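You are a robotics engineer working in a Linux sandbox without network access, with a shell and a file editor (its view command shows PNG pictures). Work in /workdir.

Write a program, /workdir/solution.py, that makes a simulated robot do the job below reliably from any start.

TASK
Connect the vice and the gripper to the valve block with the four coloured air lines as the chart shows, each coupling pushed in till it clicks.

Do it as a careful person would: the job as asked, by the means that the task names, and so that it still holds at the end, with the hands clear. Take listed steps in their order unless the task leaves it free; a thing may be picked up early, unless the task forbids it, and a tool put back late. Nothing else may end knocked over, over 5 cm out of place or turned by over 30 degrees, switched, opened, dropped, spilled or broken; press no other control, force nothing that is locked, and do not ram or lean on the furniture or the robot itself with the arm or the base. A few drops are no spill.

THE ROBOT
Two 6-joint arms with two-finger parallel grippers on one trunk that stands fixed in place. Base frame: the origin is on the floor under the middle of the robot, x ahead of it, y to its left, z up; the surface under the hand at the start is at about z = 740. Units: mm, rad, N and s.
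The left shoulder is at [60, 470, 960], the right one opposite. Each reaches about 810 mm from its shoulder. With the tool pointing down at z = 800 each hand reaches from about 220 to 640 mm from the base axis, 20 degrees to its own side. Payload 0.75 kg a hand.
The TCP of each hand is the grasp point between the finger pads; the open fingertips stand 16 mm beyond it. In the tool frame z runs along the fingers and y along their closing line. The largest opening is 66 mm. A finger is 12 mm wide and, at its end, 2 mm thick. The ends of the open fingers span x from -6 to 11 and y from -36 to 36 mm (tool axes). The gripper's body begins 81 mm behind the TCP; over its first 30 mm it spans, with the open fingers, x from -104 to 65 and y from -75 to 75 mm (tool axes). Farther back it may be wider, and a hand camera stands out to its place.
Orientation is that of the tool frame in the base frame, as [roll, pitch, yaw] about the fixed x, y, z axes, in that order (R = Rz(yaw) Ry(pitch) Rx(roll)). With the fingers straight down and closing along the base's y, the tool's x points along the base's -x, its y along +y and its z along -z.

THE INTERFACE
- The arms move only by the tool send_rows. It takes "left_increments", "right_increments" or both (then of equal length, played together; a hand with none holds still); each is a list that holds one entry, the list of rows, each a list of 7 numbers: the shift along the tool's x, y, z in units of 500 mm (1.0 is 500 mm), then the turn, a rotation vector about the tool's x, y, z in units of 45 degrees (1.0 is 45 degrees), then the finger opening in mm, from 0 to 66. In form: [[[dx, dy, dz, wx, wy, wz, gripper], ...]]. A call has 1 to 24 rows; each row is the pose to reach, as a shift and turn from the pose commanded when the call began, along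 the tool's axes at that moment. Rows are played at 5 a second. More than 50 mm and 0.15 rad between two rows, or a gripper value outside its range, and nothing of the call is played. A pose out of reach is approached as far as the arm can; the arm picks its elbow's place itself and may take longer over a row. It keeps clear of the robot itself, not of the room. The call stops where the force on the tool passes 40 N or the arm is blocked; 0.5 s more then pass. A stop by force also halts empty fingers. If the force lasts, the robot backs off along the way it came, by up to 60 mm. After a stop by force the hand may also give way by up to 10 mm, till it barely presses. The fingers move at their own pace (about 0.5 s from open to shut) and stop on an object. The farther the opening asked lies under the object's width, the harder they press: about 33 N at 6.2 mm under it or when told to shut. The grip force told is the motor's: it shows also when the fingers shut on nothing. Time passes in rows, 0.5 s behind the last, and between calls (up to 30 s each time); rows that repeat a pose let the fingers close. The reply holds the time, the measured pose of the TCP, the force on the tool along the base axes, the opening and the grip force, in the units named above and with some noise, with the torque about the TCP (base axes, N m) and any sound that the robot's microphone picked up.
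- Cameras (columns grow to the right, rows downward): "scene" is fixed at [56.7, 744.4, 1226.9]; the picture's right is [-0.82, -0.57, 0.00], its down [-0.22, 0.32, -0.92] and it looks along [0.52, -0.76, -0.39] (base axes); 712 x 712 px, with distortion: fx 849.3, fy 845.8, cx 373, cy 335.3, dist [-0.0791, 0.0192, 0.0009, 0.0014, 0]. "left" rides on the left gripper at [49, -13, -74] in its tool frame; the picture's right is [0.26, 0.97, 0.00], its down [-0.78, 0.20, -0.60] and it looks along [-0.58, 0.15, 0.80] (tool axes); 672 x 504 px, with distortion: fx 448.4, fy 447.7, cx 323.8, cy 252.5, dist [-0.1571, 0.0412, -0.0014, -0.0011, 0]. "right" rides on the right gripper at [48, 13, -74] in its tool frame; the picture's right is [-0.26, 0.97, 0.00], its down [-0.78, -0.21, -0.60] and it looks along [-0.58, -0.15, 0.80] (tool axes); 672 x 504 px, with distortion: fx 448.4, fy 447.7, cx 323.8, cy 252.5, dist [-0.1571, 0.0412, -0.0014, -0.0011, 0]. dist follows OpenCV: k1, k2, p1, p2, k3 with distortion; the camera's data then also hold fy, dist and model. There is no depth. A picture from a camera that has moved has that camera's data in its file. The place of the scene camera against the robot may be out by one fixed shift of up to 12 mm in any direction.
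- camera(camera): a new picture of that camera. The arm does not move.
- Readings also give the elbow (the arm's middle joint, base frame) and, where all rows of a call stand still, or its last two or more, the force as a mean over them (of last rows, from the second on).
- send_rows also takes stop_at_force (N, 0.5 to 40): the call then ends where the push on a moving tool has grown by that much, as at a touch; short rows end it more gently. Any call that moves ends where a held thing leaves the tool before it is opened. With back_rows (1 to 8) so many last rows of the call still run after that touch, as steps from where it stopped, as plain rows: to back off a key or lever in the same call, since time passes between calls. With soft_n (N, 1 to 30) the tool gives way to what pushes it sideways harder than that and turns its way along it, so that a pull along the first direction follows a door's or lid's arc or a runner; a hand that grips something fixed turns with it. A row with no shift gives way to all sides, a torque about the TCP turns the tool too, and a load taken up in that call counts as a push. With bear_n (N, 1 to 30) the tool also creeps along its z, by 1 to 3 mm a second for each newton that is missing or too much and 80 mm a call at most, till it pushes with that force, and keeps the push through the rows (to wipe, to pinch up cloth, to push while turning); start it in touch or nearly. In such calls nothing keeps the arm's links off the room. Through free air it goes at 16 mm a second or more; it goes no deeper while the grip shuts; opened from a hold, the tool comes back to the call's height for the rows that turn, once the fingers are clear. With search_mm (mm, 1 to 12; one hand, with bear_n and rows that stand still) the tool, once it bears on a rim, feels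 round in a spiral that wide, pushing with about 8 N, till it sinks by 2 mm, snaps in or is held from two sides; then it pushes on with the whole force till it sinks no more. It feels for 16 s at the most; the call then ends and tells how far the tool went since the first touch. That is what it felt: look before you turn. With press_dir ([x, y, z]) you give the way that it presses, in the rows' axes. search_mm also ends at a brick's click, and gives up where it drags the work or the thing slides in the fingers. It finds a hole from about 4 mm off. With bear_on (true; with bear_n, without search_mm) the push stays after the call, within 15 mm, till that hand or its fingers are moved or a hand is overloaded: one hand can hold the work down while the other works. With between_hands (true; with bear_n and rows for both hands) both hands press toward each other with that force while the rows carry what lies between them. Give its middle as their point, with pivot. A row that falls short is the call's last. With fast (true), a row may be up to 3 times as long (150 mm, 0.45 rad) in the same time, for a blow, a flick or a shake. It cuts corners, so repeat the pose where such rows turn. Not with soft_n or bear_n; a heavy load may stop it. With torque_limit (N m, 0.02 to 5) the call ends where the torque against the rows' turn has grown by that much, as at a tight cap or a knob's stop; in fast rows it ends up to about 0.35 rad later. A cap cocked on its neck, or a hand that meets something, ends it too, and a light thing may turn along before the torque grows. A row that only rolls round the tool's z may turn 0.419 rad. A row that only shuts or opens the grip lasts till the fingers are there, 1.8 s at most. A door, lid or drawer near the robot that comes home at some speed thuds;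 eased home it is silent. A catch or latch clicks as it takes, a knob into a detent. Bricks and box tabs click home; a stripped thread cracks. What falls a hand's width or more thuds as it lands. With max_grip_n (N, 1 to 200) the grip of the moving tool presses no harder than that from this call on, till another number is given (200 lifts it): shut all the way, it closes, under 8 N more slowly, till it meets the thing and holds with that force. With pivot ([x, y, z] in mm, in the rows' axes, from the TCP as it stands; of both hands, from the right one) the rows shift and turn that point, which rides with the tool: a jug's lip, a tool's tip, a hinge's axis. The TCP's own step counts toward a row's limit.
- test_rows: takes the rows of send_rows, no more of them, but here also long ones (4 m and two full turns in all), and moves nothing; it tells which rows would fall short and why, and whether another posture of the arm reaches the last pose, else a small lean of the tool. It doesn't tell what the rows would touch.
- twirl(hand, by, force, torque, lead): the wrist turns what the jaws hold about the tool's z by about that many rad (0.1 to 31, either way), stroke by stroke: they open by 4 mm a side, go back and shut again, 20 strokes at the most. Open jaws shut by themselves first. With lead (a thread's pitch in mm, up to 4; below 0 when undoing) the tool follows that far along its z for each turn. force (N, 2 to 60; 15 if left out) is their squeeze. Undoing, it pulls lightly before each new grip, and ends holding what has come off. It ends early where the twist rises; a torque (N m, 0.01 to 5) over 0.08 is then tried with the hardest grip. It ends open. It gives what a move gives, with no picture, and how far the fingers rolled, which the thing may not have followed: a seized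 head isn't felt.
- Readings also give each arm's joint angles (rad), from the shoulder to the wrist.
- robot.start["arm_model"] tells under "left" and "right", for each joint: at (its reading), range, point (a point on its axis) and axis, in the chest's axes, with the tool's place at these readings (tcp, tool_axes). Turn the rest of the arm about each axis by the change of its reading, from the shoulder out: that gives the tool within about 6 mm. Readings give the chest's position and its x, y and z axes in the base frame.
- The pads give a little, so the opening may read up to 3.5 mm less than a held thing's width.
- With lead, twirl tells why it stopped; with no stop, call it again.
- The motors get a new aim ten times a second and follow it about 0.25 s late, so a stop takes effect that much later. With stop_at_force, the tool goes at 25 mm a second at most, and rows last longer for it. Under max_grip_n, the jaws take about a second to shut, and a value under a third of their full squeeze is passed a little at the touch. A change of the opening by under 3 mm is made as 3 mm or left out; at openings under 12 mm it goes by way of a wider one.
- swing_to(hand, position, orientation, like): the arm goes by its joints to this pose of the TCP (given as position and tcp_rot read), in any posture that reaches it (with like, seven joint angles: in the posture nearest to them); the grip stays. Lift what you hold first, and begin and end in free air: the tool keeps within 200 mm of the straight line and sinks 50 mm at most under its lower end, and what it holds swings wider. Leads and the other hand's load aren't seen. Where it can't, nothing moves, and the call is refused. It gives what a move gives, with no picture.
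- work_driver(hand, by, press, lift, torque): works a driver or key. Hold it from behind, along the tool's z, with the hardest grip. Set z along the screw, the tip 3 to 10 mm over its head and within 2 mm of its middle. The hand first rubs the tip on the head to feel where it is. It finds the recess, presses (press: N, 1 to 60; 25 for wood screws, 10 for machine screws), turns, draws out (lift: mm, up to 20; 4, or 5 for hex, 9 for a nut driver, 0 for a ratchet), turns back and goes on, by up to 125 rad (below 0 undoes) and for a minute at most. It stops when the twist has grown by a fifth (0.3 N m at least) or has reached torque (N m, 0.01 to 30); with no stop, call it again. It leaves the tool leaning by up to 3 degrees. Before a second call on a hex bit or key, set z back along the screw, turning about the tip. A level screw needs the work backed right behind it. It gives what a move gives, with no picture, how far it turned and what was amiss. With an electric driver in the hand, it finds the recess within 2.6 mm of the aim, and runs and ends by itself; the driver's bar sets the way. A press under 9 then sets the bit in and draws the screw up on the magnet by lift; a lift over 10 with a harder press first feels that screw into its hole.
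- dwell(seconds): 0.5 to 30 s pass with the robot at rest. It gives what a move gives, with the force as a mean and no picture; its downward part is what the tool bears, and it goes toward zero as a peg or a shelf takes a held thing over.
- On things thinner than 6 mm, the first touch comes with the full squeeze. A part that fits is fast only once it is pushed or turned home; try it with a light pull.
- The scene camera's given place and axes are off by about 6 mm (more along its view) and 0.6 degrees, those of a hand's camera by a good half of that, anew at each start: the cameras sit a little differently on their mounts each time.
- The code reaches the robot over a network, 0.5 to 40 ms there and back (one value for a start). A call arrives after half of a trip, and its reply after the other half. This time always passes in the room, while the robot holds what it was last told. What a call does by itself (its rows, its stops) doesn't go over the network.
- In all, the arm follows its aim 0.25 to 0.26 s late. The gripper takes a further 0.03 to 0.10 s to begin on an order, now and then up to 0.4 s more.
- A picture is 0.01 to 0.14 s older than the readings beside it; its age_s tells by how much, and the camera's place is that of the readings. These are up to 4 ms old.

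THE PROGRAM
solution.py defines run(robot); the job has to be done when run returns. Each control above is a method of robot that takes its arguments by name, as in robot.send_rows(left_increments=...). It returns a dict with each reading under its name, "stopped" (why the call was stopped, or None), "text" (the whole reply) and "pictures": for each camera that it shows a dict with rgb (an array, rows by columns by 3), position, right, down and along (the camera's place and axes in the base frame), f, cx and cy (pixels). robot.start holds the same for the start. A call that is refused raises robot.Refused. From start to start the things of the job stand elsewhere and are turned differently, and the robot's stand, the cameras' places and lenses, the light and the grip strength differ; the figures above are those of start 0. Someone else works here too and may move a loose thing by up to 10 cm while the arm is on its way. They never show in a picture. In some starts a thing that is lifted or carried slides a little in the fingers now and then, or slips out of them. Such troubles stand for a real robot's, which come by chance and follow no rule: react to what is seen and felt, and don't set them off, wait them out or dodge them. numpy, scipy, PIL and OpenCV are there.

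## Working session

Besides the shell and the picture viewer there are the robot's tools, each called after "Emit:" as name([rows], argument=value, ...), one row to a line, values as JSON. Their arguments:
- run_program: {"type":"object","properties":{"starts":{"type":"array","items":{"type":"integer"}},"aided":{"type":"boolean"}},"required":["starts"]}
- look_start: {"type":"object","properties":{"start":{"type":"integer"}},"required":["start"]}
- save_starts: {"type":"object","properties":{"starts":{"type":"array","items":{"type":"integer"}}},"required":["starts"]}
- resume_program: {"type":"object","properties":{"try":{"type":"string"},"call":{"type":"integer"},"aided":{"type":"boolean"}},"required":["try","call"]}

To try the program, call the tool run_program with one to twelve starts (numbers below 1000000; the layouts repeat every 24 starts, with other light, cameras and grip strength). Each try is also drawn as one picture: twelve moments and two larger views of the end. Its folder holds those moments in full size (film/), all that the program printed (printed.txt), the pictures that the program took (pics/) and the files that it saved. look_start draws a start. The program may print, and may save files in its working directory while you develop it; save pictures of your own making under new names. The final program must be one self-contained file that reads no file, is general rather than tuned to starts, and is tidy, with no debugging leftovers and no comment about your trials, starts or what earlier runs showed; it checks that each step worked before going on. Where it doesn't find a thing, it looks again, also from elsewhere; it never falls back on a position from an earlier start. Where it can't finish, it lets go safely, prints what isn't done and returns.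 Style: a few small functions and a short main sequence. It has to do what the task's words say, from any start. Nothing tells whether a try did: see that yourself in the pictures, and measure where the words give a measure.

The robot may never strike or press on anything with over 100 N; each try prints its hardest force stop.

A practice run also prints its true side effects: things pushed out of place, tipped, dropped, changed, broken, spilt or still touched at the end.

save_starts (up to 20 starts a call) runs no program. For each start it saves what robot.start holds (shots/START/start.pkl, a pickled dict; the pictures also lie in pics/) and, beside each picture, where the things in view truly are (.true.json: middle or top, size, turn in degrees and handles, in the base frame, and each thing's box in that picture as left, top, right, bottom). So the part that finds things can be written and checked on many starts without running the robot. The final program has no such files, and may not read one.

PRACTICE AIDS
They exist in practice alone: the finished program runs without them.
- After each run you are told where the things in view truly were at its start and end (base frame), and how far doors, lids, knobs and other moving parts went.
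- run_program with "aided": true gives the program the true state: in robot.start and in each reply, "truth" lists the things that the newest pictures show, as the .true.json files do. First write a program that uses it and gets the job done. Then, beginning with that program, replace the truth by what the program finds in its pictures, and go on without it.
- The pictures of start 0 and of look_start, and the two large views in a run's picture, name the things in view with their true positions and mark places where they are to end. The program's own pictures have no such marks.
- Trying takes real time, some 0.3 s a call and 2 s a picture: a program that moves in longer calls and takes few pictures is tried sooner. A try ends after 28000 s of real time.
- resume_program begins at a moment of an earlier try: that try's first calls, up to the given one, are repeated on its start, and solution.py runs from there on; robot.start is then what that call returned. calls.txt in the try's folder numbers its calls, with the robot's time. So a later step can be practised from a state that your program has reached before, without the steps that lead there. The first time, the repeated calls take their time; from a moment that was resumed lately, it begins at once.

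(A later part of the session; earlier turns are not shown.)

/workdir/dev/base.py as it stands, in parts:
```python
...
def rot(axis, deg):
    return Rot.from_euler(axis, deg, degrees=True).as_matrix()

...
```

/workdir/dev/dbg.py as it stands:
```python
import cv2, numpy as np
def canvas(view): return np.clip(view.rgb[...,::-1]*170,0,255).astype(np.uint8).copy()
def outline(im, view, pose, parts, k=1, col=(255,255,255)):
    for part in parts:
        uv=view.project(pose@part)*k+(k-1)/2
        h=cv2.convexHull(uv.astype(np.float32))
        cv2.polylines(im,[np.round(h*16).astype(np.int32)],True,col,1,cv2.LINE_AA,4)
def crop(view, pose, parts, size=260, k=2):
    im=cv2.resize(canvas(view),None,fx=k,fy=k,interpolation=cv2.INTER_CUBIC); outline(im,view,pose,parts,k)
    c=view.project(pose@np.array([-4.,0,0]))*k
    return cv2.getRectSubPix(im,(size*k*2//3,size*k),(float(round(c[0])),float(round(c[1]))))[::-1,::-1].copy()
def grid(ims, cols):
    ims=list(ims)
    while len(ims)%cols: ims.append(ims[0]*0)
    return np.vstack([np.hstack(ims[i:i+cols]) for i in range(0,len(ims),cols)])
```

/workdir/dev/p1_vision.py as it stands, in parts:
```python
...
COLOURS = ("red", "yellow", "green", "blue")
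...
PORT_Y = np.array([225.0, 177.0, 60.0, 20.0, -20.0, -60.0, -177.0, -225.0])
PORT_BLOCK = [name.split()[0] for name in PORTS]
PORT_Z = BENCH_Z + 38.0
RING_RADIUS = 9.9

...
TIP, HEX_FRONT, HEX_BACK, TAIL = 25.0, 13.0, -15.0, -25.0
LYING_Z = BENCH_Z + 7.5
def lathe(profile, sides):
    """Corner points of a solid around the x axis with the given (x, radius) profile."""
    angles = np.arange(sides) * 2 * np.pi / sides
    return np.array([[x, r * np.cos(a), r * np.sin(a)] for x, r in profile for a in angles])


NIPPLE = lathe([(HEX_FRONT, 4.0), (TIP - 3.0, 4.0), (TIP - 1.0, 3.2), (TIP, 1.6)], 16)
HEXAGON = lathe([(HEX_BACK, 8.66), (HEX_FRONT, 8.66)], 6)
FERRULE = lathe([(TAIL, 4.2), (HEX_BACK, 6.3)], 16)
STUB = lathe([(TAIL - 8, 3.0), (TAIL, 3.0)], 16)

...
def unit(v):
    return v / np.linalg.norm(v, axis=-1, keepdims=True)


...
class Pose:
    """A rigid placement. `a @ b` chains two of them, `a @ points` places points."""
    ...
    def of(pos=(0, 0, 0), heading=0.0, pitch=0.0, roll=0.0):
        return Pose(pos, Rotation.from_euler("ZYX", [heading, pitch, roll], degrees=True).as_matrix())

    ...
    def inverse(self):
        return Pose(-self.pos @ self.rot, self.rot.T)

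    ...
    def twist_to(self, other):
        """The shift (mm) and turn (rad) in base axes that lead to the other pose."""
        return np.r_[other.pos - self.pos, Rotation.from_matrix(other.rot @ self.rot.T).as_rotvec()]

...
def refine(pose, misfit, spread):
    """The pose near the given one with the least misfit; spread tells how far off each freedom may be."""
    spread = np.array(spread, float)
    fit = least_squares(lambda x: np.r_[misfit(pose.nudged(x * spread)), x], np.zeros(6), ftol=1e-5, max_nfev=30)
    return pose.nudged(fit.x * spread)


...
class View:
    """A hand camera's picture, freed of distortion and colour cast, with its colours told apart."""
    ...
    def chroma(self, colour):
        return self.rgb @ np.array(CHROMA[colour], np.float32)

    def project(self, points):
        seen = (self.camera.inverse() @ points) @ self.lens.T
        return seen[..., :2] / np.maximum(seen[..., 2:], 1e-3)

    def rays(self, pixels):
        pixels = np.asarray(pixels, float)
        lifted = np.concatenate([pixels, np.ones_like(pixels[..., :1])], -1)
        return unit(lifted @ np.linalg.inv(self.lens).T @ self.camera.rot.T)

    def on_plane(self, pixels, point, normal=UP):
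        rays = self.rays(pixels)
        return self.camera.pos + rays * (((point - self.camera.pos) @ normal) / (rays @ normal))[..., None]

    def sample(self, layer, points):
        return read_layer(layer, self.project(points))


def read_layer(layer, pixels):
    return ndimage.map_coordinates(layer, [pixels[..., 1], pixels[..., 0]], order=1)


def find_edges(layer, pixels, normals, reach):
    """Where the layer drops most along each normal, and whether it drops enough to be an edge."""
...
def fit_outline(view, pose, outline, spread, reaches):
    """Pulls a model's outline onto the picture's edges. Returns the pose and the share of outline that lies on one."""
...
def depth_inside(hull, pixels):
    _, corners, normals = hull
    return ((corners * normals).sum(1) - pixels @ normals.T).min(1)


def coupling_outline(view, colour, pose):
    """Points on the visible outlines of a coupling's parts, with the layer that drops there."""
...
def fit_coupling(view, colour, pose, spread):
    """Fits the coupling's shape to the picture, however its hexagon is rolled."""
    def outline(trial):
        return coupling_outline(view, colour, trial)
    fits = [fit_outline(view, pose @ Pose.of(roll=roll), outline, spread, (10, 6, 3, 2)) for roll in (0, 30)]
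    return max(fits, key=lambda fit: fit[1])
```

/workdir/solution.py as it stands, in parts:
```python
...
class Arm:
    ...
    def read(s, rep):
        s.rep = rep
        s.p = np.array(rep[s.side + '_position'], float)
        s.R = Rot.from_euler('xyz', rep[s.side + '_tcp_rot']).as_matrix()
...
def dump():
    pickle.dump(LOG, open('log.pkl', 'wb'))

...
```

View /workdir/v/a.png

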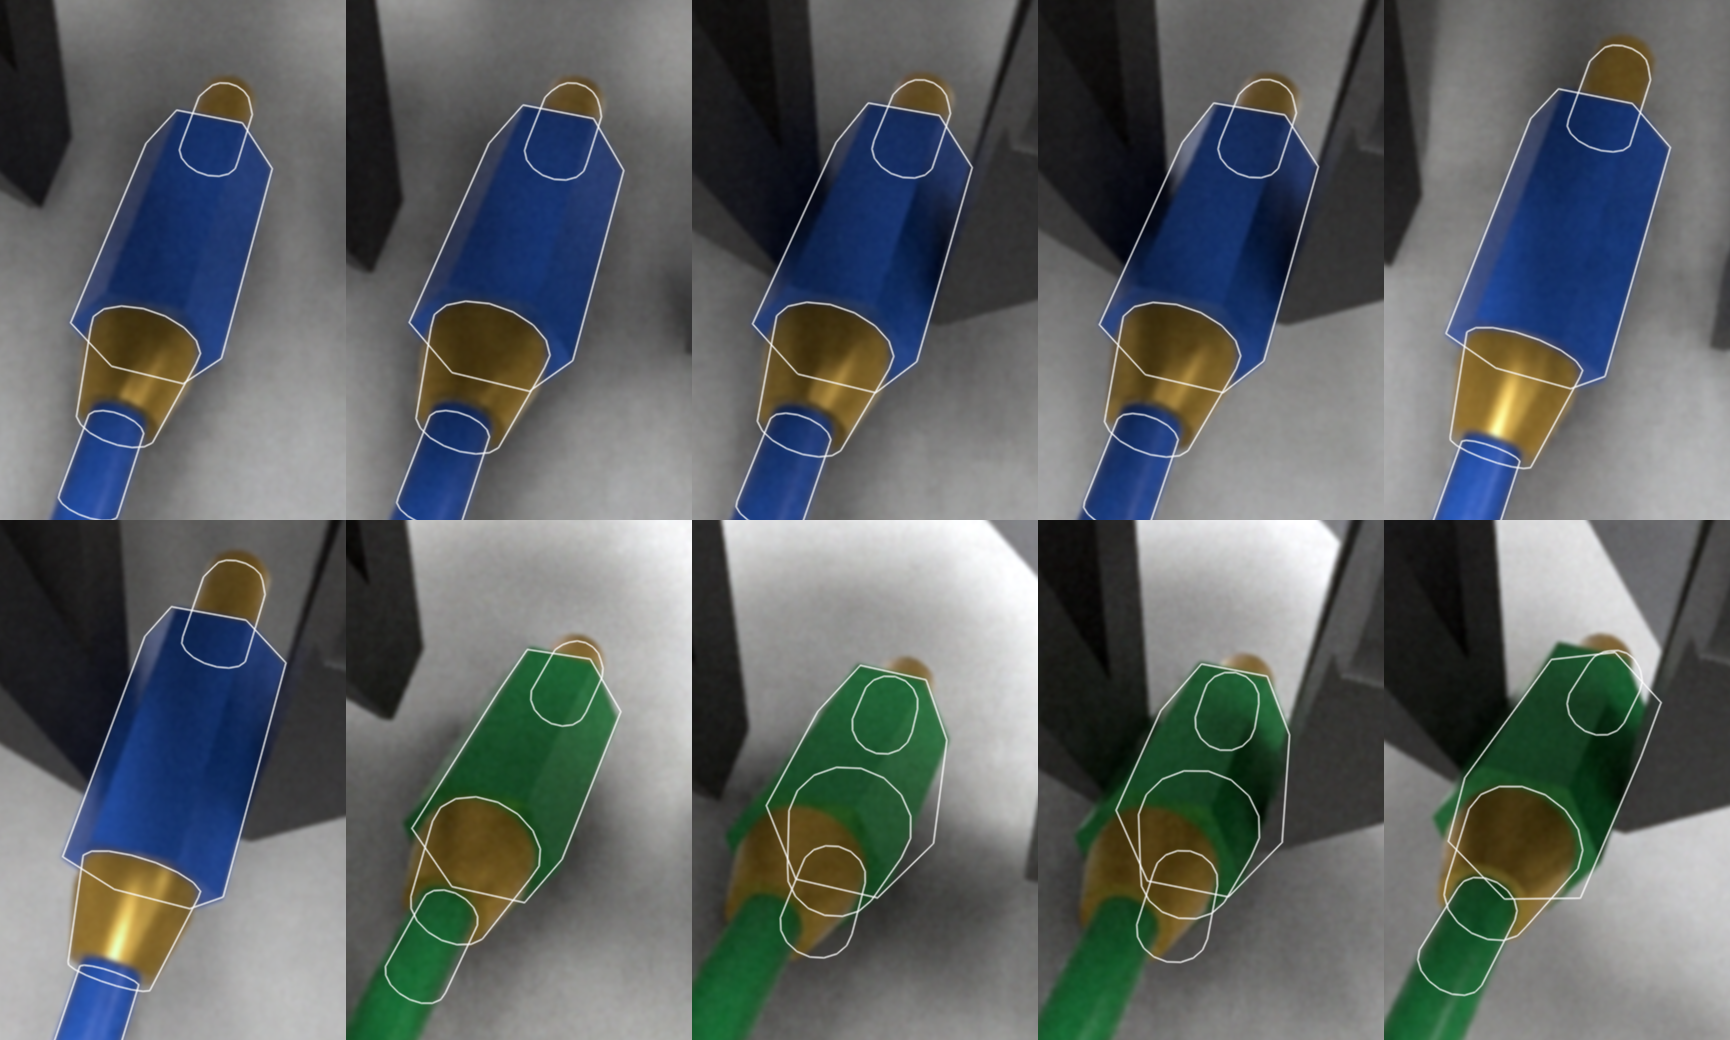

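```bash
cd /workdir; cat >> dev/p1_vision.py <<'EOF'


def likeness(view, colour, centres, axes):
    """How much the picture looks like a coupling at each of many places (up to 1), by a few probe points."""
    across = unit(np.cross(view.camera.pos - centres, axes))
    frames = np.stack([axes, across, np.cross(axes, across)], 1)
    paint, gold = view.paint[colour], view.gold
    either = np.maximum(paint, gold)

    def mean(layer, probes):
        return view.sample(layer, centres[:, None] + np.array(probes, float) @ frames).mean(1)
    body = mean(paint, [(x, y, -4) for x in (-11, -4, 3, 10) for y in (-5.5, 0, 5.5)])
    nipple = mean(gold, [(20, -1.5, -3), (20, 1.5, -3), (23, 0, -2)])
    ferrule = mean(gold, [(-18, -3, -4), (-18, 3, -4), (-22, 0, -4)])
    hose = mean(paint, [(-29, 0, 0), (-33, 0, 0), (-37, 0, 0)])
    beside = mean(either, [(x, side * y, z) for x, y, z in ((-10, 11, 0), (8, 11, 0), (20, 7, -3), (-27, 7.5, 0)) for side in (-1, 1)])
    ahead = mean(either, [(30, 0, -3), (33, 0, -3)])
    return (3 * body + nipple + ferrule + hose) / 6 - 0.5 * beside - 0.15 * ahead


def bench_grid(view, step):
    """Points at the height of lying couplings, all over the near part of the bench that the picture shows."""
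    span = np.arange(-330, 330, step)
    grid = np.stack(np.meshgrid(view.camera.pos[0] + span, view.camera.pos[1] + span, [LYING_Z], indexing="ij"), -1)
    return grid[:, :, 0]


def lying_couplings(view, colour):
    """The couplings of a colour that lie on the bench, best first, as (pose, likeness)."""
    grid = bench_grid(view, 1.5)
    solid = ndimage.uniform_filter(view.sample(view.paint[colour], grid), 7)
    spots = grid[solid > 0.75]
    spots = spots[::1 + len(spots) // 1500]
    if not len(spots):
        return []
    headings = np.arange(0, 360, 10.0)
    scores = np.array([likeness(view, colour, spots, np.tile(Pose.of(heading=h).axis, (len(spots), 1))) for h in headings])
    best, found = scores.max(0), []
    while len(found) < 4 and best.max() > 0.5:
        index = best.argmax()
        start = Pose.of(spots[index], headings[scores[:, index].argmax()])
        found.append(best_nearby(view, colour, start, np.arange(-3, 3.1), np.arange(-2, 2.1), [0], headings=np.arange(-8, 9, 2)))
        best[np.linalg.norm(spots - spots[index], axis=1) < 14] = 0
    return found


def best_nearby(view, colour, pose, xs, ys, zs, headings=(0,), pitches=(0,)):
    """The likeliest pose among shifts and turns of the given one, and its likeness."""
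    trials = np.stack(np.meshgrid(xs, ys, zs, headings, pitches), -1).reshape(-1, 5).astype(float)
    turns = Rotation.from_euler("ZY", trials[:, 3:], degrees=True).as_matrix()
    scores = likeness(view, colour, pose @ trials[:, :3], turns[:, :, 0] @ pose.rot.T)
    best = np.argmax(scores - 1e-3 * np.abs(trials).sum(1))
    return pose @ Pose(trials[best, :3], turns[best]), scores[best]
EOF
sed -i 's/TIP, HEX_FRONT, HEX_BACK, TAIL = .*/TIP, HEX_FRONT, HEX_BACK, TAIL = 25.0, 11.5, -16.0, -25.0/' dev/p1_vision.py
cat > dev/t9.py <<'EOF'
import sys,pickle,time; sys.path.insert(0,'dev')
from p1_vision import *
import p1_vision as V, dbg
items=[]
for run in ('004','005'):
  for i,(tag,cam,rep) in enumerate(pickle.load(open(f'runs/{run}_start0/log.pkl','rb'))):
    if cam=='scene' or tag in('lifted','shut'): continue
    v=View(rep['pictures'][cam])
    for col in COLOURS:
        t=time.time()
        for p0,sc in lying_couplings(v,col):
            p,q=fit_coupling(v,col,p0,[6,6,6,15,6,8]); d=np.linalg.norm(p.pos-v.camera.pos)
            T=[np.array(x['centre']) for x in rep['truth'] if x['name']==col+' coupling']
            e=min((p.pos-x for x in T),key=np.linalg.norm) if T else np.zeros(3)
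            if q<0.6 or np.linalg.norm(e)>20 or sc<0.75: print(run,i,col,round(sc,2),round(q,2),round(d),e.round(1),p0.pos.round(),round(time.time()-t,2))
            if d<170 and q>0.7 and col!='yellow': items.append((v,col,p))
print(len(items))
def build(a):
    hf,hb,tail,rn,rr,r1,r2,rh=a
    V.NIPPLE=lathe([(hf,rn)]+[(25-rr+rr*np.sin(t),rn-rr+rr*np.cos(t)) for t in np.radians([0,30,60,90])],16)
    V.HEXAGON=lathe([(hb,8.66),(hf,8.66)],6); V.FERRULE=lathe([(tail,r1),(hb,r2)],16); V.STUB=lathe([(tail-8,rh),(tail,rh)],16)
def cost(a):
    build(a); tot=0
    for k,(v,col,p) in enumerate(items):
        p,q=fit_outline(v,p,lambda t:coupling_outline(v,col,t),[6,6,6,15,6,8],(3,2)); items[k]=(v,col,p)
        E=[]
        for layer,pts,n in coupling_outline(v,col,p):
            if len(pts): uv=v.project(p@pts); e,f=find_edges(layer,uv,n,3); E+=list(np.where(f,((e-uv)*n).sum(1),3))
        tot+=np.log1p((np.array(E)/0.8)**2).mean()
    return tot/len(items)
a=np.array([11.5,-16,-25,4,2.5,4.2,6.3,3.]); best=cost(a)
for step in (0.5,0.25,0.1):
  for rep in range(2):
    for k in range(8):
        for sg in (1,-1):
            b=a.copy(); b[k]+=sg*step; c=cost(b)
            if c<best: a,best=b,c; break
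  print(a,best,flush=True)
cost(a)
cv2.imwrite('v/a.png',dbg.grid([dbg.crop(v,p,[V.NIPPLE,V.HEXAGON,V.FERRULE,V.STUB],220) for v,col,p in items[:18]],6))
EOF
time python3 dev/t9.py
```

```text
004 0 yellow 0.59 0.45 332 [  88.5 -198.4   -0.5] [ 402. -258.  748.] 0.08
004 0 yellow 0.54 0.32 334 [  81.8 -206.5    0. ] [ 395. -268.  748.] 0.14
004 2 red 0.54 0.53 220 [-3.9  4.4 -3.4] [481. -72. 748.] 0.07
004 2 yellow 0.56 0.89 360 [242.6 277.3  -7. ] [600. 242. 748.] 0.07
004 3 yellow 0.52 0.24 280 [284.1   3.6  -4.3] [642. -33. 748.] 0.07
004 4 red 0.73 0.74 156 [-0.7  2.1  0.1] [488. -79. 748.] 0.09
004 4 red 0.52 0.38 150 [ 1.9 -3.1 -5. ] [466. -68. 748.] 0.14
004 4 yellow 0.58 0.32 262 [267.3 -42.1  -6.2] [627. -82. 748.] 0.09
004 4 yellow 0.55 0.35 274 [277.2  89.6  -3.9] [634.  53. 748.] 0.13
004 5 yellow 0.68 0.5 253 [288.4  55.   -2. ] [645.  13. 748.] 0.1
004 5 yellow 0.69 0.53 268 [294.4 128.2  -2. ] [652.  86. 748.] 0.13
004 5 yellow 0.66 0.54 261 [286.6  -6.6  -2.8] [644. -44. 748.] 0.17
004 5 yellow 0.68 0.49 249 [283.4  65.7  -2.1] [640.  30. 748.] 0.2
004 6 red 0.72 0.69 204 [ 2.4  6.1 -1.2] [491. -69. 748.] 0.13
004 6 yellow 0.6 0.38 258 [ 261.6 -117.4   -3.8] [ 619. -152.  748.] 0.07
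004 6 yellow 0.55 0.69 339 [265.6  56.5  -4.1] [623.  20. 748.] 0.11
004 6 yellow 0.58 0.33 251 [ 256.4 -127.8   -2.8] [ 615. -170.  748.] 0.15
004 7 yellow 0.67 0.52 389 [ 58.6 -86.1   0.6] [ 370. -151.  748.] 0.08
004 7 yellow 0.58 0.52 379 [  70.2 -120.8    0.5] [ 382. -186.  748.] 0.15
004 7 yellow 0.68 0.38 351 [  34.5 -183.5   -0.5] [ 346. -247.  748.] 0.21
004 8 red 0.71 0.69 342 [-8.5 -4.  -1.6] [454. -76. 748.] 0.08
004 8 red 0.62 0.46 351 [-8.5 -2.9  0.3] [479. -84. 748.] 0.14
004 10 red 0.53 0.35 235 [-1.9 -1.4 -4.3] [486. -76. 748.] 0.08
004 10 yellow 0.8 0.6 379 [ 232.2 -189.9   -3.4] [ 589. -228.  748.] 0.08
004 11 yellow 0.6 0.4 273 [265.5 300.4  -3.8] [622. 262. 748.] 0.09
004 11 yellow 0.58 0.55 257 [262.6 228.3  -4.9] [621. 193. 748.] 0.13
004 11 yellow 0.57 0.63 297 [257.4  54.1  -5.1] [614.  13. 748.] 0.17
004 11 yellow 0.57 0.31 252 [259.7 220.3  -2.7] [618. 177. 748.] 0.23
004 12 yellow 0.64 0.73 277 [257.2 -19.   -5. ] [613. -60. 748.] 0.09
004 12 yellow 0.56 0.41 312 [260.1 -78.   -5. ] [ 617. -119.  748.] 0.15
004 12 yellow 0.55 0.28 263 [266.8  37.8  -3.3] [624.  -3. 748.] 0.18
004 12 yellow 0.62 0.46 292 [257.9 273.1  -2.9] [612. 235. 748.] 0.22
004 12 blue 0.94 0.41 143 [ 4.6 11.1 -7.4] [466. 102. 748.] 0.08
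004 13 yellow 0.75 0.54 266 [292.  304.1  -3. ] [650. 265. 748.] 0.11
004 13 yellow 0.76 0.53 253 [292.1 225.   -2.9] [649. 187. 748.] 0.14
004 13 yellow 0.68 0.49 242 [280.7 214.2  -1.9] [637. 174. 748.] 0.17
004 13 yellow 0.68 0.51 242 [280.7 227.4  -1.3] [637. 191. 748.] 0.2
004 14 yellow 0.59 1.0 300 [246.5 171.3  -2.2] [606. 128. 748.] 0.07
004 14 yellow 0.54 0.42 275 [252.5 232.2  -4. ] [610. 191. 748.] 0.12
004 15 green 0.71 0.57 364 [-8.5 -6.9 -1.8] [317. 183. 748.] 0.1
005 0 red 0.81 0.54 313 [ -6.5 -16.3   1.9] [460. -86. 748.] 0.1
005 0 red 0.59 0.39 349 [-18.4 -50.2   1.9] [ 467. -128.  748.] 0.16
005 0 yellow 0.89 0.59 297 [ -1.5 -25.6   0.5] [357. -64. 748.] 0.15
005 0 yellow 0.7 0.46 309 [ -0.8 -35.8  -5.5] [361. -80. 748.] 0.2
005 0 yellow 0.7 0.52 380 [ 15.4 -94.3  -1.3] [ 326. -155.  748.] 0.24
005 0 blue 0.67 0.51 191 [ 1.4 -1.7 -6.4] [416.  94. 748.] 0.12
005 1 red 0.62 0.4 287 [  4.1 -19.5  -0.3] [474. -93. 748.] 0.17
005 1 yellow 0.88 0.56 265 [  1.1 -24.6  -1.4] [358. -65. 748.] 0.16
005 1 yellow 0.66 0.37 280 [  9.8 -43.2  -2.7] [363. -83. 748.] 0.2
005 2 red 0.72 0.49 271 [ -5.  -12.7   1.2] [463. -86. 748.] 0.15
005 2 red 0.63 0.33 293 [-17.1 -25.8  -0.9] [ 474. -103.  748.] 0.2
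005 2 yellow 0.86 0.62 259 [ -0.1 -28.3  -1.1] [359. -70. 748.] 0.21
005 2 yellow 0.65 0.45 273 [  9.2 -48.3   9.2] [364. -85. 748.] 0.25
005 3 red 0.73 0.74 265 [ 2.9 -7.6 -1.6] [463. -78. 748.] 0.16
005 3 red 0.66 0.41 277 [  4.3 -20.9   0.8] [468. -94. 748.] 0.21
005 3 red 0.55 0.4 291 [ -1.8 -35.8  -0.1] [ 464. -110.  748.] 0.28
005 3 yellow 0.84 0.56 262 [ -1.  -33.8  -2.4] [360. -73. 748.] 0.24
005 3 blue 0.61 0.63 121 [ 3.2 -0.7 -4.4] [467.  92. 748.] 0.11
005 7 red 0.57 0.71 307 [ -6.8 -11.2  -4.7] [479. -94. 748.] 0.17
005 7 yellow 0.65 0.47 394 [  73.9 -131.6   -0.7] [ 381. -193.  748.] 0.07
005 7 blue 0.67 0.53 212 [-1.8  2.7 -6.6] [417.  98. 748.] 0.11
005 8 red 0.69 0.59 256 [-4.7 -9.9 -2.5] [457. -85. 748.] 0.18
005 8 red 0.62 0.67 268 [ -3.9 -13.9  -4.9] [481. -93. 748.] 0.23
005 9 red 0.66 0.56 243 [-2.7 -8.5 -3.4] [460. -75. 748.] 0.12
005 9 red 0.53 0.69 243 [-1.7 -0.8 -1.4] [489. -78. 748.] 0.16
005 9 red 0.55 0.43 230 [8.8 5.2 0.7] [476. -68. 748.] 0.2
005 9 yellow 0.66 0.85 254 [238.6  -9.9  -4.2] [597. -52. 748.] 0.07
005 9 blue 0.68 0.68 116 [-0.5  1.6 -3.7] [419. 101. 748.] 0.11
005 10 blue 0.6 0.62 104 [-0.1  2.  -4.5] [419. 103. 748.] 0.12
005 14 yellow 0.65 1.0 369 [ 3.2 -5.7  5.5] [314. -63. 748.] 0.06
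005 15 yellow 0.65 1.0 347 [ 4.4 -3.   4.2] [316. -61. 748.] 0.06
005 15 blue 0.6 0.41 232 [  8.1 -23.5  -5.8] [425.  74. 748.] 0.14
005 16 yellow 0.69 1.0 342 [ 5.1 -1.9  4. ] [316. -61. 748.] 0.06
005 16 yellow 0.55 0.22 196 [ 75.8 144.6   1.9] [430. 105. 748.] 0.11
005 17 green 0.62 0.14 121 [ -3.6 -23.9   0.4] [322. 172. 748.] 0.14
005 17 green 0.58 0.63 123 [ 4.8 -4.2 -2.5] [372. 167. 748.] 0.19
15
[ 12.5 -16.  -25.    4.    1.5   4.7   6.3   3. ] 0.49934777179092543
[ 12.25 -16.   -25.     4.     1.75   4.45   6.3    3.  ] 0.48685641181995243
[ 12.25 -16.   -25.     3.9    1.85   4.45   6.3    2.9 ] 0.47006964325617795
real	0m26.060s
user	0m26.090s
sys	0m0.256s
```

View /workdir/v/a.png

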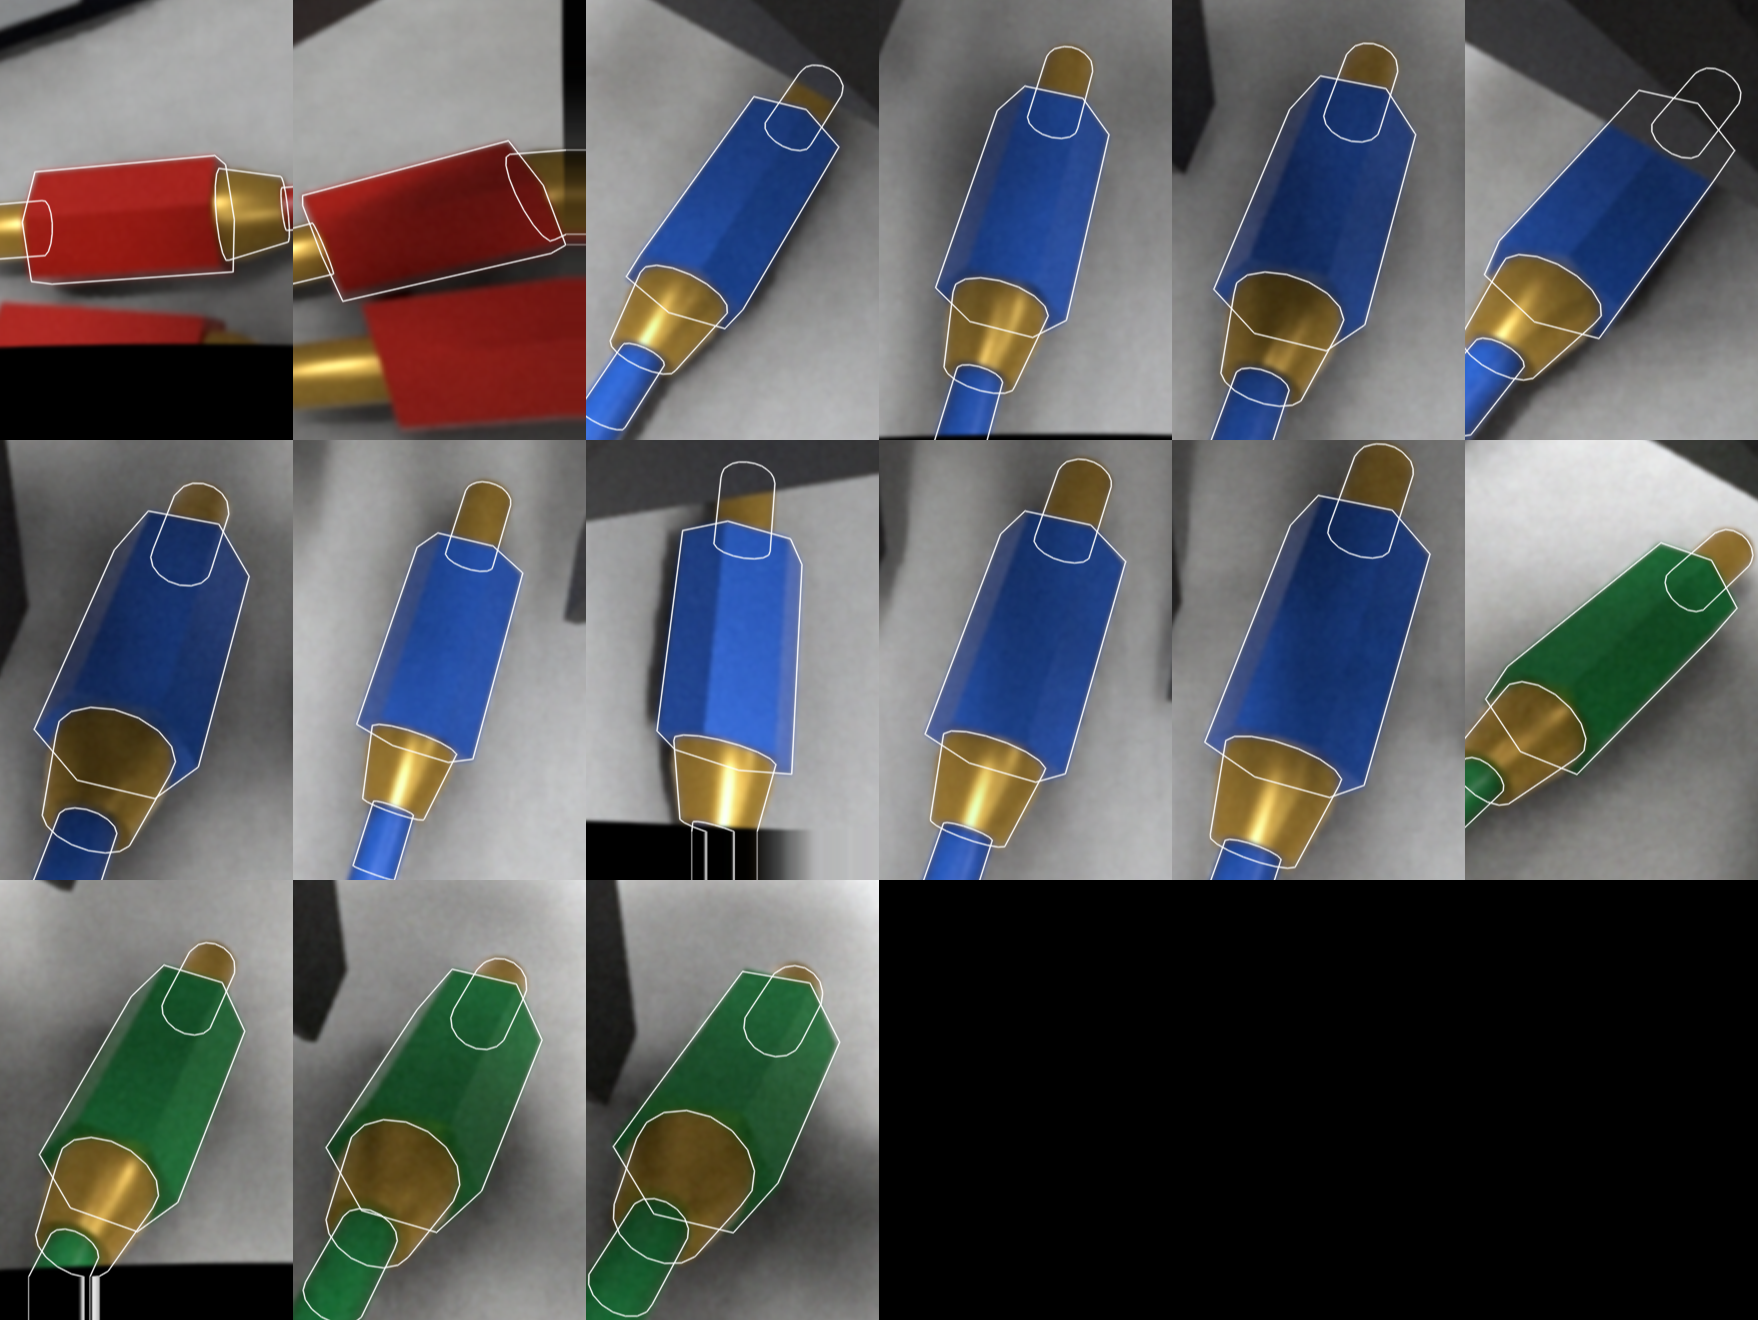

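```bash
cd /workdir; python3 - <<'EOF'
s=open('dev/p1_vision.py').read()
s=s.replace("25.0, 11.5, -16.0, -25.0","25.0, 12.2, -16.0, -25.0")
s=s.replace("[(HEX_FRONT, 4.0), (TIP - 3.0, 4.0), (TIP - 1.0, 3.2), (TIP, 1.6)]","[(HEX_FRONT, 3.9), (TIP - 1.9, 3.9), (TIP - 0.95, 3.65), (TIP - 0.25, 2.95), (TIP, 2.0)]")
s=s.replace("[(TAIL, 4.2), (HEX_BACK, 6.3)]","[(TAIL, 4.45), (HEX_BACK, 6.3)]").replace("[(TAIL - 8, 3.0), (TAIL, 3.0)]","[(TAIL - 8, 2.9), (TAIL, 2.9)]")
s=s.replace("RING_RADIUS = 9.9","RING_RADIUS, RING_HOLE = 9.9, 5.5")
s+='''

# ---------------------------------------------------------------- ports and chart

def port_of(row, index):
    return row @ Pose((0, PORT_Y[index], 0))


def ring_outline(view, pose, offsets, hidden=()):
    """Points on both edges of the gold rings that lie at these offsets along a pose's y."""
    layer = view.chroma("yellow")
    for radius, outward in ((RING_RADIUS, 1), (RING_HOLE, -1)):
        circle = lathe([(0, radius)], int(radius * 6))
        for offset in offsets:
            points = circle + (0, offset, 0)
            pixels = view.project(pose @ points)
            normals = unit((np.roll(pixels, -1, 0) - np.roll(pixels, 1, 0)) @ [[0, -1], [1, 0]])
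            normals *= outward * np.sign(((pixels - pixels.mean(0)) * normals).sum())
            seen = np.ones(len(points), bool)
            for hull in hidden:
                seen &= depth_inside(hull, pixels) < -3
            yield layer, points[seen], normals[seen]


def whole_rings(view):
    """The gold rings that are seen in full, as (place, block that the face around them looks like)."""
    contours, tree = cv2.findContours((view.gold > 0.6).astype(np.uint8), cv2.RETR_CCOMP, cv2.CHAIN_APPROX_NONE)
    rings = []
    for contour, links in zip(contours, tree[0] if contours else []):
        if links[3] >= 0 or links[2] < 0 or len(contour) < 25:
            continue
        centre, widths, _ = cv2.fitEllipse(contour)
        if abs(cv2.contourArea(contour) / (np.pi * widths[0] * widths[1] / 4) - 1) > 0.06:
            continue
        ray = view.rays(centre)
        spread = np.percentile(np.arccos(np.minimum(view.rays(contour[:, 0]) @ ray, 1)), 92)
        around = centre + (contour[:, 0] - centre) * 1.35
        red, _, blue = (np.median(read_layer(view.rgb[..., k], around)) for k in range(3))
        block = "valve" if red > 0.55 else "vice" if blue > 1.25 * red else "gripper"
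        rings.append((view.camera.pos + ray * RING_RADIUS / np.tan(spread), block))
    return [ring for ring in rings if abs(ring[0][2] - PORT_Z) < 45]


def find_row(view, guess, doubt):
    """The pose of the row of ports as this picture shows it, or None. The guess may be off by about doubt."""
    rings = whole_rings(view)
    if len(rings) < 2:
        return None
    places = guess.inverse() @ np.array([place for place, _ in rings])
    options = {}
    for shift in (places[:, 1, None] - PORT_Y).ravel():
        gaps = np.abs(places[:, 1, None] - shift - PORT_Y)
        pairs = tuple((ring, port) for ring, port in enumerate(gaps.argmin(1)) if gaps[ring, port] < 13)
        fitting = sum(1 if rings[ring][1] == PORT_BLOCK[port] else 0.2 for ring, port in pairs)
        options[pairs] = fitting - 0.5 * (shift / doubt) ** 2
    pairs, *others = sorted(options, key=options.get, reverse=True)
    rivals = [other for other in others if not set(other) & set(pairs)]
    if len(pairs) < 2 or (rivals and options[pairs] - options[rivals[0]] < 0.5):
        return None
    seen = np.array([rings[ring][0] for ring, _ in pairs])
    offsets = PORT_Y[[port for _, port in pairs]]
    middle, offsets = offsets.mean(), offsets - offsets.mean()

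    def misfit(pose):
        points = pose @ np.outer(offsets, (0, 1, 0))
        return np.r_[(view.project(points) - view.project(seen)).ravel(), (points - seen).ravel() / 8]
    pose = refine(Pose(seen.mean(0), guess.rot), misfit, (20, 20, 20, 4, 4, 4))
    pose, share = fit_outline(view, pose, lambda trial: ring_outline(view, trial, offsets), (20, 20, 20, 4, 4, 4), (4, 2, 2))
    return pose @ Pose((0, -middle, 0)) if share > 0.7 else None


def read_chart(view, row):
    """The two ports that the chart gives to each colour, or None. Its eight dots stand in the order of the ports."""
    dots = []
    for colour in COLOURS:
        thickness = ndimage.distance_transform_edt(view.paint[colour] > 0.5)
        smooth = ndimage.gaussian_filter(thickness, 1)
        peaks = np.argwhere((smooth == ndimage.maximum_filter(smooth, 13)) & (thickness > 2))
        found = []
        for v, u in peaks:
            place = row.inverse() @ view.on_plane((u, v), row @ (250, 0, 0), row.axis)
            around = (u, v) + lathe([(0, 2 * thickness[v, u] + 2)], 24)[:, 1:]
            on_card = np.mean((read_layer(view.val, around) > 0.6) & (read_layer(view.sat, around) < 0.25)) > 0.55
            if on_card and abs(place[1]) < 400 and 50 < place[2] < 250:
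                found.append((smooth[v, u], place[1], place[2], colour))
        dots += sorted(found, reverse=True)[:2]
    if len(dots) < 8:
        return None
    dots.sort(key=lambda dot: -dot[1])
    _, ys, zs, colours = zip(*dots)
    in_line = np.abs(np.polyval(np.polyfit(ys, zs, 1), ys) - zs).max() < 5
    if not in_line or set(colours[2:6]) != set(COLOURS):
        return None
    return {colour: [port for port in range(8) if colours[port] == colour] for colour in COLOURS}
'''
open('dev/p1_vision.py','w').write(s)
EOF
cat > dev/p2_arm.py <<'EOF'


# ---------------------------------------------------------------- arms

JOINTS = [0, 1, 3, 4, 5, 6]
PLAY = np.array([0.003, 0.015, 0.008, 0.003, 0.004, 0.004])  # how far friction makes each joint trail its command
FINGERS_DOWN = np.diag([-1.0, 1.0, -1.0])


def tool_pose(pos, heading, lean, roll=0.0):
    """The tool with its camera behind it, its fingers leaning forward by lean, rolled about the heading."""
    return Pose(pos, Rotation.from_euler("ZXY", [heading, roll, -lean], degrees=True).as_matrix() @ FINGERS_DOWN)


class Arm:
    def __init__(self, robot, side):
        self.robot, self.side = robot, side
        self.sign = 1 if side == "left" else -1
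        self.model = robot.start["arm_model"][side]
        self.chest = np.array(robot.start["chest position"], float)
        self.shoulder = self.chest + self.model["point"][1]
        self.opening = 66.0
        self.lead = np.zeros(6)
        self.take_reading(robot.start)

    def take_reading(self, reply):
        def value(name):
            return np.array(reply[f"{self.side}_{name}"], float)
        self.pose = Pose(value("position"), Rotation.from_euler("xyz", value("tcp_rot")).as_matrix())
        self.joints = value("joint angles")[JOINTS]
        self.force, self.width = value("force"), float(value("width"))
        self.stopped, self.text = reply["stopped"], reply["text"]

    def look(self):
        return View(self.robot.camera(camera=self.side)["pictures"][self.side])

    def kinematics(self, joints):
        """The tool's pose and the Jacobian at these joint angles."""
        moved, axes, points = Pose(self.chest), [], []
        for joint, angle in zip(JOINTS, joints):
            axis, point = unit(np.array(self.model["axis"][joint])), np.array(self.model["point"][joint])
            axes.append(moved.rot @ axis)
            points.append(moved @ point)
            turn = cv2.Rodrigues(axis * (angle - self.model["at"][joint]))[0]
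            moved = moved @ Pose(point - turn @ point, turn)
        tool = moved @ Pose(self.model["tcp"], np.transpose(self.model["tool_axes"]))
        return tool, np.vstack([np.cross(axes, tool.pos - points).T, np.transpose(axes)])

    def angles_of(self, pose):
        """Heading, roll and lean of a tool pose; the heading is counted the way round that the wrist can turn."""
        heading, roll, pitch = Rotation.from_matrix(pose.rot @ FINGERS_DOWN).as_euler("ZXY", degrees=True)
        outward = np.degrees(np.arctan2(*(pose @ (0, 0, -200) - self.shoulder)[1::-1]))
        return np.array([outward + (heading - outward + 180) % 360 - 180, roll, -pitch]), outward

    def stretch(self, pose):
        """How far the wrist is from the shoulder in this pose."""
        return np.linalg.norm(pose @ (0, 0, -200) - self.shoulder)

    def reaches(self, pose, margin=0.0):
        (heading, _, _), outward = self.angles_of(pose)
        return 250 < self.stretch(pose) < 596 - margin and abs(heading - outward) < 160 - margin

    def send(self, poses, **options):
        rows = []
        for pose in poses:
            step = self.pose.inverse() @ pose
            turn = Rotation.from_matrix(step.rot).as_rotvec()
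            rows.append([float(v) for v in (*step.pos / 500, *turn / (np.pi / 4), self.opening)])
        before = self.pose
        self.take_reading(self.robot.send_rows(**{f"{self.side}_increments": [rows]}, **options))
        to_joints = np.linalg.pinv(self.kinematics(self.joints)[1], 1e-5)
        asked, done = to_joints @ before.twist_to(poses[-1]), to_joints @ before.twist_to(self.pose)
        self.lead = np.where(np.abs(done) > 0.004, PLAY * np.sign(done), np.clip(self.lead + asked - done, -PLAY, PLAY))

    def with_lead(self, target):
        """The command that brings the joints to rest at the target despite their friction."""
        jacobian = self.kinematics(self.joints)[1]
        wanted = np.linalg.pinv(jacobian, 1e-5) @ self.pose.twist_to(target)
        extra = jacobian @ (PLAY * np.clip(wanted / 0.0015, -1, 1) - self.lead)
        return Pose(target.pos + extra[:3], Rotation.from_rotvec(extra[3:]).as_matrix() @ target.rot)

    def move(self, target, pace=30.0, **options):
        """Goes to the target along a straight line. Tells whether nothing stopped it."""
        for _ in range(4):
            aim = self.with_lead(target)
            start, end = (np.r_[pose.pos, self.angles_of(pose)[0]] for pose in (self.pose, aim))
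            count = int(np.ceil(max(np.linalg.norm((end - start)[:3]) / pace, np.abs(end - start)[3:].sum() / 6, 1)))
            shares = np.r_[np.arange(1, count), count - 0.25, count] / count
            way = [start + (end - start) * share for share in shares]
            self.send([tool_pose(w[:3], w[3], w[5], w[4]) for w in way[:24]], **options)
            if self.stopped or len(way) <= 24:
                break
        trace("move", self, target)  #DBG
        return not self.stopped

    def settle(self, target, within=1.0, tries=3, pace=30.0):
        """Goes to the target and corrects what the soft joints leave over."""
        for _ in range(tries):
            if not self.move(target, pace):
                return False
            if np.linalg.norm(self.pose.pos - target.pos) < within:
                break
        return True

    def grip(self, opening):
        self.opening = float(opening)
        self.send([self.pose] * 3)
EOF
cat > dev/p9_dbg.py <<'EOF'


def trace(kind, *args):
    import sys
    sys.path.insert(0, '/workdir/dev')
    import tracer
    tracer.trace(globals(), kind, *args)
EOF
cat > dev/tracer.py <<'EOF'
import numpy as np, cv2, os, pickle
import dbg
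from scipy.spatial.transform import Rotation
np.set_printoptions(suppress=True, linewidth=200, precision=1)
N = [0]
def log(*a):
    with open('log.txt', 'a') as f: print(*a, file=f)
def fmt(p):
    return f"{p.pos.round(1)} hpr{np.round(Rotation.from_matrix(p.rot).as_euler('ZYX', degrees=True), 1)}"
def trace(G, kind, *a):
    if kind == 'move':
        arm, target = a; tw = target.twist_to(arm.pose)
        t = arm.text.split('t: ')[1].split()[0] if 't: ' in arm.text else ''
        extra = [l for l in arm.text.split('\n') if not l.startswith(('left', 'right', 'chest', 't:'))]
        log(f"    mv {arm.side[0]} t={t} {target.pos.round(0)} {arm.angles_of(target)[0].round(0)} err {tw[:3].round(1)} {np.degrees(np.linalg.norm(tw[3:])):.1f} F{arm.force} w{arm.width}", arm.stopped or '', *extra)
    elif kind == 'pic':
        name, view, couplings, rings = a[:4]
        im = dbg.canvas(view)
        for p in couplings: dbg.outline(im, view, p, [G['NIPPLE'], G['HEXAGON'], G['FERRULE']])
        for p in rings: dbg.outline(im, view, p, [G['lathe']([(0, G['RING_RADIUS'])], 32)], col=(255, 0, 255))
        N[0] += 1; im = im[::-1, ::-1].copy()
        cv2.putText(im, f'{N[0]} {name}', (35, 45), 0, 0.8, (0, 255, 255), 2)
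        os.makedirs('dbg', exist_ok=True); cv2.imwrite(f'dbg/{N[0]:03d}.jpg', im)
        log(f'  pic {N[0]} {name}', *[fmt(x) if hasattr(x, 'rot') else np.round(x, 2) if isinstance(x, (float, np.floating, np.ndarray)) else x for x in a[4:]])
    else:
        log(kind, *[fmt(x) if hasattr(x, 'rot') else np.round(x, 2) if isinstance(x, (float, np.floating, np.ndarray)) else x for x in a])
EOF
cat > dev/x1.py <<'EOF'


def run(robot):
    import pickle
    arms = [Arm(robot, 'left'), Arm(robot, 'right')]
    rows = []
    guess = Pose((500, 0, PORT_Z))
    for arm in arms:
        arm.move(tool_pose((330, 170 * arm.sign, 970), 0, 0))
        v = arm.look(); r = find_row(v, guess, 100)
        trace('pic', 'far', v, [], [port_of(r, k) for k in range(8)] if r else [], r, [b for _, b in whole_rings(v)])
        if r: rows.append(r)
    row = Pose.of((*np.mean([r.pos for r in rows], 0)[:2], PORT_Z), np.mean([r.heading for r in rows]))
    data = []
    for arm in arms: arm.move(tool_pose((300, 330 * arm.sign, 1000), 0, 0))
    for arm in arms:
        for lean in (50, 65):
            arm.move(tool_pose(row @ (-170, 60 * arm.sign, 170), row.heading - 7 * arm.sign, lean))
            v = arm.look(); trace('pic', 'chart', v, [], [], read_chart(v, row))
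        for y, back, up, h, lean, roll in [(0, 130, 100, 0, 15, 10), (200, 130, 100, 0, 15, 0), (200, 70, 20, 0, 15, 0), (200, 70, 20, 0, 25, 20), (40, 70, 20, 0, 15, 30), (-40, 80, 20, 0, 20, 35), (40, 80, 30, -35, 15, 10), (200, 80, 30, 35, 15, 0)]:
            p = tool_pose(row @ (-back, y * arm.sign, up), row.heading + h * arm.sign, lean, -roll * arm.sign)
            if not arm.reaches(p): trace('far', arm.stretch(p)); continue
            arm.settle(p)
            v = arm.look(); r = find_row(v, row, 20)
            if r:
                C = row @ r.inverse(); tw = arm.pose.twist_to(C @ arm.pose)
                trace('pic', 'near', v, [], [port_of(r, k) for k in range(8)], len(whole_rings(v)), 'tcp err', tw[:3], np.degrees(tw[3:]))
                data.append((arm.side, arm.joints, arm.pose.pos, arm.pose.rot, r.pos, r.rot, len(whole_rings(v))))
            else: trace('pic', 'near', v, [], [], None, [b for _, b in whole_rings(v)])
        arm.move(tool_pose((300, 330 * arm.sign, 1000), 0, 0))
    pickle.dump((data, robot.start['arm_model']), open('data.pkl', 'wb'))
EOF
cat dev/p1_vision.py dev/p2_arm.py dev/x1.py dev/p9_dbg.py > solution.py
```

```text
(no output)
```

Emit:
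run_program(starts=[8,23,14,20], aided=true)

```text
start 8: the program ran to its end; ended at 71 s after 62 calls; force stops 0; side effects: none; picture: runs/007_start8/film.png
truly, at the start (base frame, mm): blue air line middle [431.0, 375.0, 744.0]; blue coupling middle [422.0, 231.0, 747.0], turned 71.0 degrees; blue coupling middle [470.0, 236.0, 747.0], turned 109.0 degrees; yellow air line middle [353.0, -106.0, 747.0]; yellow coupling middle [298.0, 27.0, 748.0], turned -95.0 degrees; yellow coupling middle [349.0, 38.0, 748.0], turned -98.0 degrees; red air line middle [337.0, -66.0, 745.0]; red coupling middle [409.0, 59.0, 747.0], turned 24.0 degrees; red coupling middle [449.0, 25.0, 748.0], turned -129.0 degrees; green air line middle [374.0, 308.0, 744.0]; green coupling middle [333.0, 183.0, 747.0], turned 26.0 degrees; green coupling middle [376.0, 162.0, 747.0], turned 83.0 degrees
truly, at the end (base frame, mm): blue air line middle [431.0, 375.0, 744.0]; blue coupling middle [422.0, 231.0, 747.0], turned 71.0 degrees; blue coupling middle [470.0, 236.0, 747.0], turned 109.0 degrees; yellow air line middle [353.0, -106.0, 747.0]; yellow coupling middle [298.0, 27.0, 748.0], turned -95.0 degrees; yellow coupling middle [349.0, 38.0, 748.0], turned -98.0 degrees; red air line middle [337.0, -66.0, 745.0]; red coupling middle [409.0, 59.0, 747.0], turned 24.0 degrees; red coupling middle [449.0, 25.0, 748.0], turned -129.0 degrees; green air line middle [374.0, 308.0, 744.0]; green coupling middle [333.0, 183.0, 747.0], turned 26.0 degrees; green coupling middle [376.0, 162.0, 747.0], turned 83.0 degrees

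start 23: the program ran to its end; ended at 89 s after 79 calls; force stops 0; side effects: none; picture: runs/007_start23/film.png
truly, at the start (base frame, mm): blue air line middle [496.0, 200.0, 744.0]; blue coupling middle [431.0, 73.0, 747.0], turned 59.0 degrees; blue coupling middle [476.0, 56.0, 747.0], turned 61.0 degrees; yellow air line middle [351.0, -303.0, 745.0]; yellow coupling middle [315.0, -162.0, 747.0], turned 43.0 degrees; yellow coupling middle [347.0, -163.0, 748.0], turned -75.0 degrees; red air line middle [394.0, -236.0, 745.0]; red coupling middle [423.0, -97.0, 747.0], turned -18.0 degrees; red coupling middle [469.0, -111.0, 747.0], turned -7.0 degrees; green air line middle [386.0, 223.0, 744.0]; green coupling middle [332.0, 90.0, 747.0], turned 95.0 degrees; green coupling middle [379.0, 79.0, 747.0], turned 64.0 degrees
truly, at the end (base frame, mm): blue air line middle [496.0, 200.0, 744.0]; blue coupling middle [431.0, 73.0, 747.0], turned 59.0 degrees; blue coupling middle [476.0, 56.0, 747.0], turned 61.0 degrees; yellow air line middle [351.0, -303.0, 745.0]; yellow coupling middle [315.0, -162.0, 747.0], turned 43.0 degrees; yellow coupling middle [347.0, -163.0, 748.0], turned -75.0 degrees; red air line middle [394.0, -236.0, 745.0]; red coupling middle [423.0, -97.0, 747.0], turned -18.0 degrees; red coupling middle [469.0, -111.0, 747.0], turned -7.0 degrees; green air line middle [386.0, 223.0, 744.0]; green coupling middle [332.0, 90.0, 747.0], turned 95.0 degrees; green coupling middle [379.0, 79.0, 747.0], turned 64.0 degrees

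start 14: the program ran to its end; ended at 88 s after 80 calls; force stops 0; side effects: none; picture: runs/007_start14/film.png
truly, at the start (base frame, mm): blue air line middle [343.0, 232.0, 744.0]; blue coupling middle [306.0, 92.0, 747.0], turned 56.0 degrees; blue coupling middle [354.0, 88.0, 747.0], turned 98.0 degrees; yellow air line middle [236.0, -282.0, 744.0]; yellow coupling middle [204.0, -142.0, 747.0], turned 43.0 degrees; yellow coupling middle [252.0, -139.0, 747.0], turned 117.0 degrees; red air line middle [328.0, -236.0, 744.0]; red coupling middle [360.0, -96.0, 747.0], turned 73.0 degrees; red coupling middle [405.0, -114.0, 747.0], turned 71.0 degrees; green air line middle [270.0, 136.0, 744.0]; green coupling middle [215.0, 8.0, 747.0], turned 60.0 degrees; green coupling middle [259.0, -10.0, 747.0], turned 68.0 degrees
truly, at the end (base frame, mm): blue air line middle [343.0, 232.0, 744.0]; blue coupling middle [306.0, 92.0, 747.0], turned 56.0 degrees; blue coupling middle [354.0, 88.0, 747.0], turned 98.0 degrees; yellow air line middle [236.0, -282.0, 744.0]; yellow coupling middle [204.0, -142.0, 747.0], turned 43.0 degrees; yellow coupling middle [252.0, -139.0, 747.0], turned 117.0 degrees; red air line middle [328.0, -236.0, 744.0]; red coupling middle [360.0, -96.0, 747.0], turned 73.0 degrees; red coupling middle [405.0, -114.0, 747.0], turned 71.0 degrees; green air line middle [270.0, 136.0, 744.0]; green coupling middle [215.0, 8.0, 747.0], turned 60.0 degrees; green coupling middle [259.0, -10.0, 747.0], turned 68.0 degrees

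start 20: the program ran to its end; ended at 89 s after 78 calls; force stops 0; side effects: none; picture: runs/007_start20/film.png
truly, at the start (base frame, mm): blue air line middle [375.0, 188.0, 747.0]; blue coupling middle [412.0, 44.0, 748.0], turned -125.0 degrees; blue coupling middle [475.0, 82.0, 748.0], turned -56.0 degrees; yellow air line middle [359.0, -222.0, 744.0]; yellow coupling middle [318.0, -84.0, 747.0], turned 47.0 degrees; yellow coupling middle [366.0, -78.0, 747.0], turned 120.0 degrees; red air line middle [486.0, -203.0, 744.0]; red coupling middle [447.0, -65.0, 747.0], turned 102.0 degrees; red coupling middle [495.0, -60.0, 747.0], turned 99.0 degrees; green air line middle [391.0, 151.0, 745.0]; green coupling middle [306.0, 33.0, 748.0], turned -118.0 degrees; green coupling middle [354.0, 13.0, 747.0], turned 44.0 degrees
truly, at the end (base frame, mm): blue air line middle [375.0, 188.0, 747.0]; blue coupling middle [412.0, 44.0, 748.0], turned -125.0 degrees; blue coupling middle [475.0, 82.0, 748.0], turned -56.0 degrees; yellow air line middle [359.0, -222.0, 744.0]; yellow coupling middle [318.0, -84.0, 747.0], turned 47.0 degrees; yellow coupling middle [366.0, -78.0, 747.0], turned 120.0 degrees; red air line middle [486.0, -203.0, 744.0]; red coupling middle [447.0, -65.0, 747.0], turned 102.0 degrees; red coupling middle [495.0, -60.0, 747.0], turned 99.0 degrees; green air line middle [391.0, 151.0, 745.0]; green coupling middle [306.0, 33.0, 748.0], turned -118.0 degrees; green coupling middle [354.0, 13.0, 747.0], turned 44.0 degrees
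```

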